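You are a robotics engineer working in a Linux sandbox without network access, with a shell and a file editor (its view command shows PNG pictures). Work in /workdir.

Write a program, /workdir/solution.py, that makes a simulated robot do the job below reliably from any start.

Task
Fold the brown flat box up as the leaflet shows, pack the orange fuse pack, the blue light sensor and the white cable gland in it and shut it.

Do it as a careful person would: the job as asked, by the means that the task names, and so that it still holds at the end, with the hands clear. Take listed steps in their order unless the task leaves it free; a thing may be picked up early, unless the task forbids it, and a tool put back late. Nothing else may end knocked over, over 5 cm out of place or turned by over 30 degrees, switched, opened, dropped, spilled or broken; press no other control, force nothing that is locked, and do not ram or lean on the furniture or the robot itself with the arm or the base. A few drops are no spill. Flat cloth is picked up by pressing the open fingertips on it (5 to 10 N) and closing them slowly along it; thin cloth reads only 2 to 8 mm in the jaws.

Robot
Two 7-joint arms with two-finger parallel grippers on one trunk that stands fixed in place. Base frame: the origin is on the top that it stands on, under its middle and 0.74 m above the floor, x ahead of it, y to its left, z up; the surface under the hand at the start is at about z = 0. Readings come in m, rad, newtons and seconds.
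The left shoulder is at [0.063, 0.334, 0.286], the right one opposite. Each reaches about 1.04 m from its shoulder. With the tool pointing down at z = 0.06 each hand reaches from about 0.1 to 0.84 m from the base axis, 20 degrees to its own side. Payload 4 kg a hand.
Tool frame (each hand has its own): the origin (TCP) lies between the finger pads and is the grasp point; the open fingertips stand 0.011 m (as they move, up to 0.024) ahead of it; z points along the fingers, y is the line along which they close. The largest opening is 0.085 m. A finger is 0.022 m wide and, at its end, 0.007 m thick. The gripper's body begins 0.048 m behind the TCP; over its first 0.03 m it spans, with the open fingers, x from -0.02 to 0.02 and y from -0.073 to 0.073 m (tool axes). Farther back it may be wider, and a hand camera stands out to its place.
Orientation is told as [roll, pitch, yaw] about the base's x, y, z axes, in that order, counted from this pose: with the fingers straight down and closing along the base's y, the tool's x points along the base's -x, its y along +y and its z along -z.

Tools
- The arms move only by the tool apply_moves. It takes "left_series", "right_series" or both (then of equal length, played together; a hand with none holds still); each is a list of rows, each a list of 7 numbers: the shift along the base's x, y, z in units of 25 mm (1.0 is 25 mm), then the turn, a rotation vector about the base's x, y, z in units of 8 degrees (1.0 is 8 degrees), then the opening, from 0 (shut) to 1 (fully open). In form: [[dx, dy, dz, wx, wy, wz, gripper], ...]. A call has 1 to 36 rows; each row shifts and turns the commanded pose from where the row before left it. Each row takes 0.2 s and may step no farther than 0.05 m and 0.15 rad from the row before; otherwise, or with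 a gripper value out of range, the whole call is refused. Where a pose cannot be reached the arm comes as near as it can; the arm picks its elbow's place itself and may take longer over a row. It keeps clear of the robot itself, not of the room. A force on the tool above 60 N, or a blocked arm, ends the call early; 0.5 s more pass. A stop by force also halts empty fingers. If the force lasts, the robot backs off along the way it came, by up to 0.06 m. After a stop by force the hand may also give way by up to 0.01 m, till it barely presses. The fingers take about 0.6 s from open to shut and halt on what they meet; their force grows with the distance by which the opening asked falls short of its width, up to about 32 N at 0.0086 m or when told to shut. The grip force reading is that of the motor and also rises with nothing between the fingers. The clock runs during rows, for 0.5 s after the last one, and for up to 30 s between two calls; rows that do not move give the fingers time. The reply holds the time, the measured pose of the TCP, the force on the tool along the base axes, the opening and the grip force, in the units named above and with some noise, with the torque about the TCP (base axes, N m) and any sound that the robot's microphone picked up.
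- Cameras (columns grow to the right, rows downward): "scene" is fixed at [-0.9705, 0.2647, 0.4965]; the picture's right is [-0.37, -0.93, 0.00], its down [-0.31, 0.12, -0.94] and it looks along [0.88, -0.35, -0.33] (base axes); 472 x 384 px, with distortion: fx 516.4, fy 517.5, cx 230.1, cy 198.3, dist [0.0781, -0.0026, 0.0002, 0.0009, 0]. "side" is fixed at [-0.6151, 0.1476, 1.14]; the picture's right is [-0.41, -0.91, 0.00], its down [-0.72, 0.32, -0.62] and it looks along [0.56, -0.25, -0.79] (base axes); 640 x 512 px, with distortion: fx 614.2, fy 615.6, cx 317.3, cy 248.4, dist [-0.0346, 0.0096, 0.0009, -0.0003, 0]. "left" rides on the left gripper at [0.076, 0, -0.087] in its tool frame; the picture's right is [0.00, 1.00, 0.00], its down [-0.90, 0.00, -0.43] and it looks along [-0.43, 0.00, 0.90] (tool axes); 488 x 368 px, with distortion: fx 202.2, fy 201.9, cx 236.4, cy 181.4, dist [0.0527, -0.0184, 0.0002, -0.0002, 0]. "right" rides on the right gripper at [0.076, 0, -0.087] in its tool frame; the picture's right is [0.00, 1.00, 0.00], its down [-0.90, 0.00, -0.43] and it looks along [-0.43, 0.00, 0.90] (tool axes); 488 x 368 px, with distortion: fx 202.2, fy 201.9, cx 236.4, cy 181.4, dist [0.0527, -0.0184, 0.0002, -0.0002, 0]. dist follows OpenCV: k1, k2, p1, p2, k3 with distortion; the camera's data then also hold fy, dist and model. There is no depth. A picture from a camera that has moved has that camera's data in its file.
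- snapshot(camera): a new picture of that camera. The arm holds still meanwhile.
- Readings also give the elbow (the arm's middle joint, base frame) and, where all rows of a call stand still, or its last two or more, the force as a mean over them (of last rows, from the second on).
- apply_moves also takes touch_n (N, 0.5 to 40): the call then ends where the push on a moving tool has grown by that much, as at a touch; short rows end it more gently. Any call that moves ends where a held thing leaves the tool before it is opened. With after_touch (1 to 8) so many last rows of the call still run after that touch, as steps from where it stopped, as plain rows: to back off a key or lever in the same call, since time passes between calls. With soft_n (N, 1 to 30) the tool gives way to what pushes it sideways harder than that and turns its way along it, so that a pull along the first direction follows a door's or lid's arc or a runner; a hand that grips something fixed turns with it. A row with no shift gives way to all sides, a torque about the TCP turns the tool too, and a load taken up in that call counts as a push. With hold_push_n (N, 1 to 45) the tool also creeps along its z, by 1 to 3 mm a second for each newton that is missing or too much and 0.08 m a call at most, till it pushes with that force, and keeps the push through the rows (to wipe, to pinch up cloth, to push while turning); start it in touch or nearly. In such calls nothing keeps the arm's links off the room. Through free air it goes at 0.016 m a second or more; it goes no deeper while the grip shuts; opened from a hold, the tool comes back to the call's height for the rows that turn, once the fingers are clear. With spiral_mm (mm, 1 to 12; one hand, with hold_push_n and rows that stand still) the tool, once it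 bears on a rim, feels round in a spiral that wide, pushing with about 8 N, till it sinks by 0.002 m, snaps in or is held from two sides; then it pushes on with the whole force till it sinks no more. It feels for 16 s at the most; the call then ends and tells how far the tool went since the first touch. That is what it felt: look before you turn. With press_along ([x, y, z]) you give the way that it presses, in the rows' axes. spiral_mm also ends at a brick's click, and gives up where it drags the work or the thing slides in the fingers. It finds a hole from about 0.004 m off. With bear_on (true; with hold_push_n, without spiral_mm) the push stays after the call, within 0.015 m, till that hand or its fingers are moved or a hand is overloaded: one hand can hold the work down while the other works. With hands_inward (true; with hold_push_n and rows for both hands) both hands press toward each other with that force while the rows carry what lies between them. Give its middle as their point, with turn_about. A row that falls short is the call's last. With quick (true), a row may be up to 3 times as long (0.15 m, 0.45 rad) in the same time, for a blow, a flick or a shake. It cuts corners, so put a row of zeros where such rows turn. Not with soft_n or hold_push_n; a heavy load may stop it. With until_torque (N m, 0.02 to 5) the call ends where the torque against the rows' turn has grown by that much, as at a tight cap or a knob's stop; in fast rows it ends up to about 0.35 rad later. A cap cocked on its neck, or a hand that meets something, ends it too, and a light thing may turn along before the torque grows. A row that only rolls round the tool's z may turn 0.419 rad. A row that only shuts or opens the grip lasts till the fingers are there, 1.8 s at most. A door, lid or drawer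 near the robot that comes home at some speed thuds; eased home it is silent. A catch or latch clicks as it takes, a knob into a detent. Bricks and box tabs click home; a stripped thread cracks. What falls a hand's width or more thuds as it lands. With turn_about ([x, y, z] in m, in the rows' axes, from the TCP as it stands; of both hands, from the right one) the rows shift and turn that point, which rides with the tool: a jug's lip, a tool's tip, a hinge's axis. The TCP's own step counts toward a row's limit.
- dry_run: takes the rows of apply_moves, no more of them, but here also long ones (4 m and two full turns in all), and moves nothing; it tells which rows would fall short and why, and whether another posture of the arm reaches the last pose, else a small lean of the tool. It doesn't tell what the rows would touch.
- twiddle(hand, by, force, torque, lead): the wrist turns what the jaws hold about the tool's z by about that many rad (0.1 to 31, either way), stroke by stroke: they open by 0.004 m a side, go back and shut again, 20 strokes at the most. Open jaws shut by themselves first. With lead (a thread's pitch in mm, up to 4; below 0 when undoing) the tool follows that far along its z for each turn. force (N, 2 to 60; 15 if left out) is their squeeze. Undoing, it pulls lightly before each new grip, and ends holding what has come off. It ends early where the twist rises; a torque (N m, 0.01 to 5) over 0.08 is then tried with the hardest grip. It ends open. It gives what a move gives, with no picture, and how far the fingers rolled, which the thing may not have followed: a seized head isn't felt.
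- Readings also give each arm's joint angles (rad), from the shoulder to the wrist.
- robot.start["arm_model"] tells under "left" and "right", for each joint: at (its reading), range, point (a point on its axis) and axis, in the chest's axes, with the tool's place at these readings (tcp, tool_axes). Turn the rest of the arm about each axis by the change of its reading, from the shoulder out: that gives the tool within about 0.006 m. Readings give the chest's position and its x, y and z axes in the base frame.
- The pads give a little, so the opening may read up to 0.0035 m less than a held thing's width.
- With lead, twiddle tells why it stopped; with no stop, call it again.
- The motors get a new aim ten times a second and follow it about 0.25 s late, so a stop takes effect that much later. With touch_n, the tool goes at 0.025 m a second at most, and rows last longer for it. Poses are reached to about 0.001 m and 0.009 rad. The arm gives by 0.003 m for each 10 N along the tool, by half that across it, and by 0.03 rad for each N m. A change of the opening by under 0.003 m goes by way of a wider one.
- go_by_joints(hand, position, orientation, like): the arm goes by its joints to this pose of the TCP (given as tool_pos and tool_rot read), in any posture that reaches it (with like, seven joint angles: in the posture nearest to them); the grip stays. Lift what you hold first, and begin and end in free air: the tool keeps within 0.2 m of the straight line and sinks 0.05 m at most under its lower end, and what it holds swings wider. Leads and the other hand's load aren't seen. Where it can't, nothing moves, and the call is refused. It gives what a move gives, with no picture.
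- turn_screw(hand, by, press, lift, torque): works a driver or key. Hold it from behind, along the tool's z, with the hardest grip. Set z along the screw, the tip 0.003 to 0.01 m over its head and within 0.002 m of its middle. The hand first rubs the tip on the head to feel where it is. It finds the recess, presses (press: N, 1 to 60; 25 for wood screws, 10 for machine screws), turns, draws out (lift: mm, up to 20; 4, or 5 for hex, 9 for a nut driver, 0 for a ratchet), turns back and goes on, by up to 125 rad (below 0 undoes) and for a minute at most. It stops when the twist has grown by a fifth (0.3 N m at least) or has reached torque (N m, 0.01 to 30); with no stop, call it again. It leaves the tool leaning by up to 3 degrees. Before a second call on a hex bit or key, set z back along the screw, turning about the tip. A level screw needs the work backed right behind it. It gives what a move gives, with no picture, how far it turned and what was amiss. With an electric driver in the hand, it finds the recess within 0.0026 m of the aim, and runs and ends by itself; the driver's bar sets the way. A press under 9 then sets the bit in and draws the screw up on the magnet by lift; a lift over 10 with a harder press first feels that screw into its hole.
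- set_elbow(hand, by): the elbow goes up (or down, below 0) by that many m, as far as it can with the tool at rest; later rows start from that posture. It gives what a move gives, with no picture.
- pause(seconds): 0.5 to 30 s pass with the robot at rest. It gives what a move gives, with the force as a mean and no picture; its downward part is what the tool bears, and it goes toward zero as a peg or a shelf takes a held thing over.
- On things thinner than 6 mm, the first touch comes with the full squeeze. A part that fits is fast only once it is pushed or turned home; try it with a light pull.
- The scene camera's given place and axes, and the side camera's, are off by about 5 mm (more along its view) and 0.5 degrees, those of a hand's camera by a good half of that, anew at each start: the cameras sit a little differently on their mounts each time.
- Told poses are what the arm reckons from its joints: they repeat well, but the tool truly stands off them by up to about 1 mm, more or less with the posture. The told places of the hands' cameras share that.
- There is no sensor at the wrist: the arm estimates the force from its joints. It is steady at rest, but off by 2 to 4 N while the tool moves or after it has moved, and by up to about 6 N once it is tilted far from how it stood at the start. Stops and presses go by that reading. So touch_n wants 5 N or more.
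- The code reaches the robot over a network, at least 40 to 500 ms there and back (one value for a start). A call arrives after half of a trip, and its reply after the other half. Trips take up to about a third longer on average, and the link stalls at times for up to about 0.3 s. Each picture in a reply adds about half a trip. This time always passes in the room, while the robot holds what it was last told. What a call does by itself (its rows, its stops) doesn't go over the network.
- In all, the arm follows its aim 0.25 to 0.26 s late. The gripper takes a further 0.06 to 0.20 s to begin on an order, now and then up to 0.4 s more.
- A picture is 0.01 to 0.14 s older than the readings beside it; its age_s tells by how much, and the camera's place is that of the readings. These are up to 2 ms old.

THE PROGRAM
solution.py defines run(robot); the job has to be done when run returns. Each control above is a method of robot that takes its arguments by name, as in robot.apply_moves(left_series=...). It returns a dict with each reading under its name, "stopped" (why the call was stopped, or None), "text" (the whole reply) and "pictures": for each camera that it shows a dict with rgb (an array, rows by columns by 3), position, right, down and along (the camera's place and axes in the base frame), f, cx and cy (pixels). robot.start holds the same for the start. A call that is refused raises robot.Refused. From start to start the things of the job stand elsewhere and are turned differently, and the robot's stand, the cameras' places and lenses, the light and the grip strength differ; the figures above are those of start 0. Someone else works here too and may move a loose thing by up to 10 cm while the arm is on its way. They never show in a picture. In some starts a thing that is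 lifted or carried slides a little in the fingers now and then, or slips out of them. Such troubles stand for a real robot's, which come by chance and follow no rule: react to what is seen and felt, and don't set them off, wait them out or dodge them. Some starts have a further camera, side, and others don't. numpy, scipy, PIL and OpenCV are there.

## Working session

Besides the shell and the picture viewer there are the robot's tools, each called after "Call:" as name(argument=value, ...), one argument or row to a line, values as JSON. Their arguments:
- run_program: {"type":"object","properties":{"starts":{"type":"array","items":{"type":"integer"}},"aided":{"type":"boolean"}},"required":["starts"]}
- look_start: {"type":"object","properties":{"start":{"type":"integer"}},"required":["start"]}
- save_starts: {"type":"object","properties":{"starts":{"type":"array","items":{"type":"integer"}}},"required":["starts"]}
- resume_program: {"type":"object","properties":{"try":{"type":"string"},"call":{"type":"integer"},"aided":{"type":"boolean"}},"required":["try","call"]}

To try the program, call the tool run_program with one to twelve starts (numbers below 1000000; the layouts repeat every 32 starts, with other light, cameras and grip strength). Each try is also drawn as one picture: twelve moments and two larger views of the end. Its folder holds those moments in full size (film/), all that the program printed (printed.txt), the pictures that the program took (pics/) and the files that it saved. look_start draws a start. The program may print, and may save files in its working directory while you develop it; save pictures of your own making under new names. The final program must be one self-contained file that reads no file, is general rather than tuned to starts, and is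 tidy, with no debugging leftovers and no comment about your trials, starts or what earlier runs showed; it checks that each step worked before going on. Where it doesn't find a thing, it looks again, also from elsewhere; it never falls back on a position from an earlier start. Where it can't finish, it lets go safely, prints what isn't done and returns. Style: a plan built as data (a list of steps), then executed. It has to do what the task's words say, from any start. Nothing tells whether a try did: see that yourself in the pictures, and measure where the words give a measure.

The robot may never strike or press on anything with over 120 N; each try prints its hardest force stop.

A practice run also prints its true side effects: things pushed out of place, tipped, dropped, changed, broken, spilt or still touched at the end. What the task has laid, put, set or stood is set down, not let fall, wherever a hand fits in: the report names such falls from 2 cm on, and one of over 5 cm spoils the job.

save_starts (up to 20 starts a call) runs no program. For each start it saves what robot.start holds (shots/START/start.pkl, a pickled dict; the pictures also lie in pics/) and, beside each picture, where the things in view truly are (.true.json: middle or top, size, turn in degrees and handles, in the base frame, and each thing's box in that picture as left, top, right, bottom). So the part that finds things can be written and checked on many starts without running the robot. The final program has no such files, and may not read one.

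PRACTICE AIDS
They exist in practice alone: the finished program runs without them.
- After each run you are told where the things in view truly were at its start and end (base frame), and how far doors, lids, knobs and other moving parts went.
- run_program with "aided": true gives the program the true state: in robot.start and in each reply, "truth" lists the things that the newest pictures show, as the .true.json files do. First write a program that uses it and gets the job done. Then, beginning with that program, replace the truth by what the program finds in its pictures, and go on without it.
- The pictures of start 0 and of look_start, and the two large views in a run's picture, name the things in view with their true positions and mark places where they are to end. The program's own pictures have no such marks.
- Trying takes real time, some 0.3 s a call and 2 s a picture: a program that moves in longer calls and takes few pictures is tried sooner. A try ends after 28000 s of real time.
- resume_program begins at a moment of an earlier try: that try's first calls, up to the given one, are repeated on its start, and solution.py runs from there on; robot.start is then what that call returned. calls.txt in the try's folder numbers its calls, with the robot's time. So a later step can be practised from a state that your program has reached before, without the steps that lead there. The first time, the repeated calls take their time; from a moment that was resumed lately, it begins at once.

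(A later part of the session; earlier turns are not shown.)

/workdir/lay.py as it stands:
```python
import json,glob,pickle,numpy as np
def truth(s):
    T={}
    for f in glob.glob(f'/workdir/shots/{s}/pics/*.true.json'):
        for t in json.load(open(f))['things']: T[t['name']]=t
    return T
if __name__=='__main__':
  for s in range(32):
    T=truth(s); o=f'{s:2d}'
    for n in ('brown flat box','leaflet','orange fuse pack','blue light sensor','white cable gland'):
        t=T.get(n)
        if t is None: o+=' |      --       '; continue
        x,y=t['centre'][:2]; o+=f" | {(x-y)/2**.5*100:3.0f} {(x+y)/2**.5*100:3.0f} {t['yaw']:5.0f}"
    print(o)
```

```bash
cd /workdir && cat src/3_vision.py && cat tv.py
```

```text
# ---------------------------------------------------------------- seeing

class Camera:
    """What is learnt about one camera: its colour cast and how it really sits on its mount."""

    def __init__(self, name, picture):
        self.on_hand = name in HANDS
        self.mount = np.zeros(6)
        self.mount_doubt = np.repeat([3.0, 0.3] if self.on_hand else [6.0, 0.5], 3)
        rgb = picture["rgb"] + 4.0
        warmth, bright = np.log(rgb[..., 0] / rgb[..., 2]), rgb.mean(2)
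        self.cast = np.median(warmth[(bright > 50) & (bright < 200) & (np.abs(warmth) < 0.27)])


class View:
    """A picture with its geometry, its colours and the places in it that the robot may cover."""

    def __init__(self, camera, picture, robot_balls):
        self.camera = camera
        self.told = 1000 * np.array(picture["position"]), np.array([picture[k] for k in ("right", "down", "along")])
        self.focal = np.array([picture["f"], picture.get("fy", picture["f"])])
        self.centre = np.array([picture["cx"], picture["cy"]])
        self.dist = np.array(picture.get("dist", np.zeros(5)), float)
        self.rgb = picture["rgb"].astype(np.float32) + 4
        soft = cv2.GaussianBlur(self.rgb, (0, 0), 0.7)
        self.warmth = np.log(soft[..., 0] / soft[..., 2]) - np.float32(camera.cast)
        self.shade = np.log(soft.mean(2))
        self.robot = self.mask(*robot_balls)
        self.clear = (~self.robot).astype(np.float32)
        brown = np.clip((self.warmth - 0.24) / 0.1, -1, 1) * ((self.warmth < 0.95) & (soft[..., 0] > 24))
        self.card = np.where(self.robot, 0, brown).astype(np.float32)

    def frame(self):
        origin, axes = self.told
        mount = self.camera.mount
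        return origin + mount[:3] @ axes, cv2.Rodrigues(np.radians(mount[3:]))[0] @ axes

    def project(self, points):
        """Pixels of points; those behind the camera come out far off the picture."""
        origin, axes = self.frame()
        seen = (points - origin) @ axes.T
        x, y = np.moveaxis(seen[..., :2] / np.maximum(seen[..., 2:], 1e-3), -1, 0)
        k1, k2, p1, p2, k3 = self.dist
        r2 = np.minimum(x * x + y * y, 3)
        gain = 1 + r2 * (k1 + r2 * (k2 + r2 * k3))
        bent = np.stack([x * gain + p2 * r2 + 2 * x * (p1 * y + p2 * x) * (r2 < 3),
                         y * gain + p1 * r2 + 2 * y * (p1 * y + p2 * x) * (r2 < 3)], -1)
        return np.clip(np.where(seen[..., 2:] > 1e-3, bent * self.focal + self.centre, -9000), -9000, 9000)

    def rays(self, pixels):
        flat = ((pixels - self.centre) / self.focal).reshape(-1, 1, 2)
        xy = cv2.undistortPoints(flat, np.eye(3), self.dist)[:, 0]
        return unit(np.c_[xy, np.ones(len(xy))]) @ self.frame()[1]

    def on_level(self, pixels, height):
        """Where pixels' rays meet a level plane."""
        origin, rays = self.frame()[0], self.rays(pixels)
        return origin + rays * (height - origin[2]) / np.minimum(rays[:, 2:], -1e-6)

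    def read(self, image, pixels):
        """Values of an image at pixels (..., 2), zero outside it."""
        flat = pixels.reshape(-1, 2).astype(np.float32)
        rows = np.pad(flat, ((0, -len(flat) % 1024), (0, 0))).reshape(-1, 1024, 2)
        values = cv2.remap(image, rows, None, cv2.INTER_LINEAR).reshape(-1, *image.shape[2:])
        return values[:len(flat)].reshape(pixels.shape[:-1] + image.shape[2:])

    def hull(self, points):
        """The pixels that a convex body covers."""
        origin, axes = self.frame()
        points = np.vstack([points, *[np.linspace(a, b, 9) for a, b in itertools.combinations(points, 2)]])
        points = points[(points - origin) @ axes[2] > 10]
        image = np.zeros(self.shade.shape, np.uint8)
        if len(points) > 2:
            cv2.fillConvexPoly(image, cv2.convexHull(self.project(points).astype(np.int32)), 1)
        return image > 0

    def mask(self, centres, radii):
        """The pixels that balls cover."""
        origin, axes = self.frame()
        image = np.zeros(self.shade.shape, np.uint8)
        ring = np.radians(np.arange(0, 360, 30))[:, None]
        for centre, radius in zip(centres, radii):
            way, far = unit(centre - origin), norm(centre - origin)
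            if far > 1.3 * radius and way @ axes[2] > 0.3:
                across = unit(np.cross(way, axes[0] + 0.01))
                edge = np.cos(ring) * across + np.sin(ring) * np.cross(way, across)
                points = centre + edge * radius / np.sqrt(1 - (radius / far) ** 2)
                cv2.fillConvexPoly(image, cv2.convexHull(self.project(points).astype(np.int32)), 1)
        return image > 0

    def ignore_leaflet(self, place):
        """The drawings on the leaflet are as brown as the box."""
        self.leaflet = self.hull(to_world(place, (LEAFLET - [0, 0, 130]) * 1.06 + [0, 0, 130]))
        self.card[self.leaflet] = np.minimum(self.card[self.leaflet], 0)


def climb(score, start, steps, rounds=4):
    """Pattern search round a place for the highest score, with ever smaller steps."""
    moves = grid(*[np.arange(-2, 3)] * 3) * steps
    for k in range(rounds):
        tried = start + moves / 2 ** k
        values = score(tried)
        start = tried[np.argmax(values)]
    return start, values.max()


def find_blank(views):
    """The place of the flat blank, by matching its shape with the brown that lies on the bench."""
    cell, half = 6.0, 1080
    axis = np.arange(-half, half + 1, cell)
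    ground = grid(axis, axis, [CARD]).reshape(len(axis), len(axis), 3)
    brown = sum(view.read(view.card, view.project(ground)) for view in views).clip(-1, 1)
    shape = np.zeros((121, 121), np.uint8)
    for panel in PANELS.values():
        cv2.fillConvexPoly(shape, np.round(panel.corners[:, 1::-1] / cell + 60).astype(np.int32), 1)
    shape = cv2.morphologyEx(shape, cv2.MORPH_CLOSE, np.ones((3, 3)))
    pattern = (2.0 * shape - cv2.dilate(shape, np.ones((11, 11)))).astype(np.float32)
    best = (-np.inf,)
    for yaw in np.arange(0, 360, 4.0):
        turned = cv2.warpAffine(pattern, cv2.getRotationMatrix2D((60, 60), yaw, 1), pattern.shape)
        _, value, _, (j, i) = cv2.minMaxLoc(cv2.filter2D(brown, -1, turned, borderType=cv2.BORDER_CONSTANT))
        best = max(best, (value / np.abs(pattern).sum(), axis[i], axis[j], wrap(yaw)))
    return np.array(best[1:]) if best[0] > 0.3 else None


def find_leaflet(views, box):
    """The place of the leaflet's stand, by its bright face against what is round it."""
    middle = LEAFLET_FACE.mean(0)
    edge, ways = rim(LEAFLET_FACE, 45)
    out = np.cross(ways, unit(np.cross(*np.diff(LEAFLET_FACE[:3], axis=0))))
    inner = middle + (edge - middle) * np.resize([0.35, 0.7, 0.88], len(edge))[:, None]
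    papers = []
    for view in views:
        level = np.median(view.shade[(view.shade > np.log(50)) & (np.abs(view.warmth) < 0.2)])
        paper = np.maximum(np.clip((view.shade - level - 0.28) / 0.1, -1, 1), view.card) * view.clear
        for name in PANELS:
            paper[view.hull(to_world(box, PANELS[name].corners))] = -0.5
        papers.append(cv2.GaussianBlur(paper.astype(np.float32), (0, 0), 2))

    def fronts(view, places):
        return ((view.frame()[0][:2] - places[:, :2]) * spin(places[:, 2])[:, :2, 1]).sum(1) < 0.5 * view.frame()[0][2]

    def filled(places):
        probes = to_world(places, np.vstack([inner, edge + 35 * out]))
        weights = np.repeat([1, -0.7], len(edge)) / len(edge)
        return sum(view.read(paper, view.project(probes)) @ weights * fronts(view, places)
                   for view, paper in zip(views, papers) if not view.camera.on_hand)

    def outlined(places):
        total = 0
        for view in views:
            a, b = (view.project(to_world(places, edge + k * out)) for k in (-5, 7))
            step = np.clip(view.read(view.shade, a) - view.read(view.shade, b), -0.4, 0.4)
            total = total + (step * view.read(view.clear, a) * view.read(view.clear, b)).mean(1) * fronts(view, places)
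        return total + 0.2 * filled(places)

    spots = grid(np.arange(-720, 721, 40), np.arange(-720, 721, 40)) + box[:2]
    spots = spots[(norm(spots - box[:2]) > 220) & (norm(spots - box[:2]) < 720)]
    away = np.degrees(np.arctan2(*(spots - box[:2]).T[::-1])) - 90
    places = np.vstack([np.c_[spots, away + offset] for offset in np.arange(-72, 73, 12)])
    starts = [climb(filled, place, [15, 15, 5], 2)[0] for place in places[np.argsort(-filled(places))[:6]]]
    place, value = max((climb(outlined, start, [8, 8, 2.5]) for start in starts), key=lambda found: found[1])
    return place if value > 0.15 else None


def find_bench(views, leaflet, standing):
    """The place of the bench top, from its edges; its back, with the pegboard, lies behind the leaflet."""
    def contrast(yaw, axis, offsets, span):
        line = grid(offsets, span, [0])[:, [axis, 1 - axis, 2]].reshape(len(offsets), -1, 3) @ spin(-yaw)
        total = 0
        for view in views:
            a, b = (view.project(line + k * spin(yaw)[:, axis]) for k in (-6, 6))
            usable = (view.clear * ~view.leaflet * (view.card < 0)).astype(np.float32)
            step = np.clip(view.read(view.shade, a) - view.read(view.shade, b), -0.2, 0.2)
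            total = total + (step * (np.minimum(view.read(usable, a), view.read(usable, b)) > 0.99)).mean(1)
        return total

    def middle(yaw, axis, span):
        on = to_local((0, 0, yaw), standing)[:, axis]
        half = BENCH_HALF[axis]
        offsets = np.arange(on.max() - half - 10, on.min() + half + 11, 4.0)
        if not len(offsets):
            return -np.inf, 0
        value = contrast(yaw, axis, offsets + half, span) - contrast(yaw, axis, offsets - half, span)
        return value.max(), offsets[np.argmax(value)]

    def across(yaw):
        on = to_local((0, 0, yaw), standing)[:, 0]
        return (*middle(yaw, 1, np.linspace(on.min() - 80, on.max() + 250, 60)), yaw)

    yaw = max(across(leaflet[2] + k) for k in np.arange(-30, 31, 1.5))[2]
    _, y, yaw = max(across(yaw + k) for k in np.arange(-1, 1.1, 0.5))
    value, x = middle(yaw, 0, np.linspace(y - 330, y + 330, 50))
    return np.r_[spin(yaw)[:2, :2] @ [x, y], yaw] if np.isfinite(value) else None


def outline_matches(view, frames, reach):
    """Points on the box's outline against the background, and where the picture shows that outline."""
    origin = view.frame()[0]
    rows = []
    for i, (name, panel) in enumerate(PANELS.items()):
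        R, t = frames[name]
        points = panel.rim @ R.T + t
        pixels = view.project(points)
        along = unit(view.project(points + np.cross(panel.outward, Z) @ R.T) - pixels)
        normal = along[:, ::-1] * [1, -1]
        normal *= np.sign(((view.project(points + panel.outward @ R.T) - pixels) * normal).sum(1))[:, None]
        face = np.sign(((view.project(points + R[:, 2]) - pixels) * normal).sum(1))
        flat = panel.rim + np.outer(face, Z) * CARD / 2
        rows.append(np.c_[np.full(len(flat), i), flat, view.project(flat @ R.T + t), normal, panel.on_hinge])
    rows = np.vstack(rows)
    rows = rows[view.read(view.clear, rows[:, 4:6]) > 0.99]
    for k in (2, 5):
        if len(rows):
            rows = rows[cast(origin, view.rays(rows[:, 4:6] + k * rows[:, 6:8]), frames)[0] < 0]
    if not len(rows):
        return rows, 0
    shifts = np.arange(-reach - 3, reach + 4)
    profile = view.read(view.card, rows[:, None, 4:6] + shifts[:, None] * rows[:, None, 6:8])
    drop = (profile[:, :-6] + profile[:, 1:-5] - profile[:, 5:-1] - profile[:, 6:]) / 4
    best = np.argmax(drop - 0.01 * np.abs(shifts[3:-3]), 1)
    known = (np.abs(profile) > 0).mean(1) > 0.9
    found = drop[np.arange(len(rows)), best] > 0.7
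    rows, shift = rows[found], shifts[3:-3][best[found]].astype(float)
    for _ in range(2 * bool(len(rows))):
        line = rows[:, None, 4:6] + (shift[:, None] + np.linspace(-2.5, 2.5, 11))[..., None] * rows[:, None, 6:8]
        colours = view.read(view.rgb, line)
        contrast = colours[:, :1] - colours[:, -1:]
        share = ((colours - colours[:, -1:]) * contrast).sum(2) / ((contrast ** 2).sum(2) + 1)
        shift += np.clip(0.5 * share.clip(0, 1).sum(1) - 2.75, -1.5, 1.5)
    rows[:, 4:6] += shift[:, None] * rows[:, 6:8]
    return rows, (known | found).sum()


class Fit(NamedTuple):
    """The box as the pictures show it, how much of its outline was found, and the place's doubt in mm."""
    place: np.ndarray
    angles: dict
    share: float
    doubt: float


def fit_box(views, place, angles, loose=(), calibrate=False):
    """Fits the box's place, its loose hinges and, if asked, the cameras' mounts to its outline."""
    cameras = list({id(view.camera): view.camera for view in views}.values()) if calibrate else []
    prior = np.r_[place, [angles[name] for name in loose], np.zeros(6 * len(cameras))]
    doubt = np.concatenate([[40, 40, 15], np.full(len(loose), 5.0), *[camera.mount_doubt for camera in cameras]])
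    state = np.concatenate([prior[:3 + len(loose)], *[camera.mount for camera in cameras]])

    def apply(values):
        for camera, mount in zip(cameras, values[3 + len(loose):].reshape(-1, 6)):
            camera.mount = mount
        return fold({**angles, **dict(zip(loose, values[3:]))}, values[:3])

    def misses(values, matches):
        frames = apply(values).values()
        R, t = (np.array(column) for column in zip(*frames))
        out = []
        for view, (rows, _) in zip(views, matches):
            i = rows[:, 0].astype(int)
            pixels = view.project(np.einsum("nij,nj->ni", R[i], rows[:, 1:4]) + t[i])
            out.append(((pixels - rows[:, 4:6]) * rows[:, 6:8]).sum(1))
        return np.concatenate(out)

    for reach, slack in ((12, 5), (9, 3), (6, 1.5), (4, 1), (3, 0.8)):
        matches = [outline_matches(view, apply(state), reach) for view in views]
        trust = np.concatenate([np.where(rows[:, 8] > 0, 0.3, 1) * (1 if view.camera.on_hand else 0.15)
                                for view, (rows, _) in zip(views, matches)]) / 4
        miss = misses(state, matches)
        slope = np.array([misses(state + step, matches) - miss for step in 0.01 * np.eye(len(state))]).T / 0.01
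        move = np.zeros(len(state))
        for _ in range(3):
            weight = trust / (1 + ((miss + slope @ move) / slack) ** 2)
            stiffness = slope.T @ (weight[:, None] * slope) + np.diag(doubt ** -2.0)
            move = np.linalg.solve(stiffness, (prior - state) / doubt ** 2 - slope.T @ (weight * miss))
        state = state + move
    share = (np.abs(misses(state, matches)) < 2).sum() / max(20, sum(count for _, count in matches))
    spread = np.sqrt(np.diag(np.linalg.inv(stiffness))[:3]) * [1, 1, 3]
    return Fit(state[:3], {**angles, **dict(zip(loose, state[3:]))}, share, spread.max())


def seek_box(views, place, angles):
    """The likeliest place of the box within a good hand's width of where it was."""
    frames, inside = fold(angles), card_points(angles)[::3]
    around = grid(np.arange(-200, 201, 16), np.arange(-240, 381, 16), [0])
    near = norm(around[:, None, :2] - inside[None, :, :2]).min(1)
    around = around[near < 60]
    probes = []
    for view in views:
        origin = to_local(place, view.frame()[0])
        bare = around[cast(origin, unit(around - origin), frames)[0] < 0][::2]
        weights = np.r_[np.full(len(inside), 1 / len(inside)), np.full(len(bare), -1 / max(1, len(bare)))]
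        probes.append((np.vstack([inside, bare]), weights))

    def score(places):
        return sum(view.read(view.card, view.project(to_world(places, points))) @ weights
                   for view, (points, weights) in zip(views, probes))

    places = place + grid(np.arange(-120, 121, 20), np.arange(-120, 121, 20), np.arange(-30, 31, 10))
    return climb(score, places[np.argmax(score(places))], [8, 8, 4], 3)[0]


def measure_hinge(views, place, angles, name, tried):
    """The angle of one hinge, out of those tried, that best explains the outline and the shading."""
    moving = branch(name)
    still = [n for n in PANELS if n not in moving]
    swept = to_world(place, np.vstack([card_points({**angles, name: a}, moving) for a in tried[::3]]))
    cost = np.zeros(len(tried))
    for view in views:
        corners = view.project(swept)
        low = np.maximum(corners.min(0) - 12, 0)
        high = np.minimum(corners.max(0) + 12, view.shade.shape[::-1])
        step = max(1.0, np.sqrt(np.prod(np.maximum(high - low, 0)) / 6000))
        pixels = grid(np.arange(low[0], high[0], step), np.arange(low[1], high[1], step))
        if len(pixels):
            pixels = pixels[np.abs(view.read(view.card, pixels)) > 0.5]
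        if not len(pixels):
            continue
        origin, rays = view.frame()[0], view.rays(pixels)
        brown, shade = view.read(view.card, pixels) > 0, view.read(view.shade, pixels)
        behind, far = cast(origin, rays, fold(angles, place), still)
        for k, angle in enumerate(tried):
            label, depth = cast(origin, rays, fold({**angles, name: angle}, place), moving)
            label = np.where(depth < far, label, behind)
            both = brown & (label >= 0)
            mean = np.bincount(label[both], shade[both], len(PANELS)) / np.maximum(
                np.bincount(label[both], None, len(PANELS)), 1)
            uneven = np.minimum(((shade[both] - mean[label[both]]) / 0.35) ** 2, 1).sum()
            cost[k] += ((brown != (label >= 0)).sum() + 0.7 * uneven) * step ** 2
    return tried[np.argmin(cost)], cost
import sys,time,pickle,json
from main import *
from lay import truth
np.set_printoptions(precision=1,suppress=True,linewidth=200)
def balls(d):
    b=[body_balls(h,np.array(d[h+'_joint angles']),1000*d[h+'_gripper_width']) for h in HANDS]
    for a,c,r in MAST+list(COLUMN.values()):
        n=int(norm(np.subtract(c,a))/r*1.2)+2; b.append((np.linspace(a,c,n),np.full(n,r)))
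    return np.vstack([x[0] for x in b]),np.concatenate([x[1] for x in b])+4
def load(s,cams=('scene','left','right')):
    d=pickle.load(open(f'shots/{s}/start.pkl','rb'))
    return [View(Camera(c,d['pictures'][c]),d['pictures'][c],balls(d)) for c in cams]
def pl(t): return np.array([1000*t['centre'][0],1000*t['centre'][1],t['yaw']])
def df(a,b): e=a-b; e[2]=wrap(e[2]); return e
if __name__=='__main__':
  for s in range(32):
    V=load(s); T=truth(s); t0=time.time()
    b=find_blank(V); t1=time.time(); l=find_leaflet(V,b); t2=time.time()
    for v in V: v.ignore_leaflet(l)
    f=fit_box(V,b,{},calibrate=True); t3=time.time()
    st=np.vstack([to_world(l,LEAFLET),SHOULDER['left'],SHOULDER['right'],f.place]); be=find_bench(V,l,st); t4=time.time()
    print(s,df(b,pl(T['brown flat box'])),df(f.place,pl(T['brown flat box'])),round(f.share,2),round(f.doubt,1),'leaf',df(l,pl(T['leaflet'])) if 'leaflet' in T else ('?',l),'bench',-to_local(be,np.zeros(3))[:2] if be is not None else None,be[2].round(1),np.diff([t0,t1,t2,t3,t4]))
```

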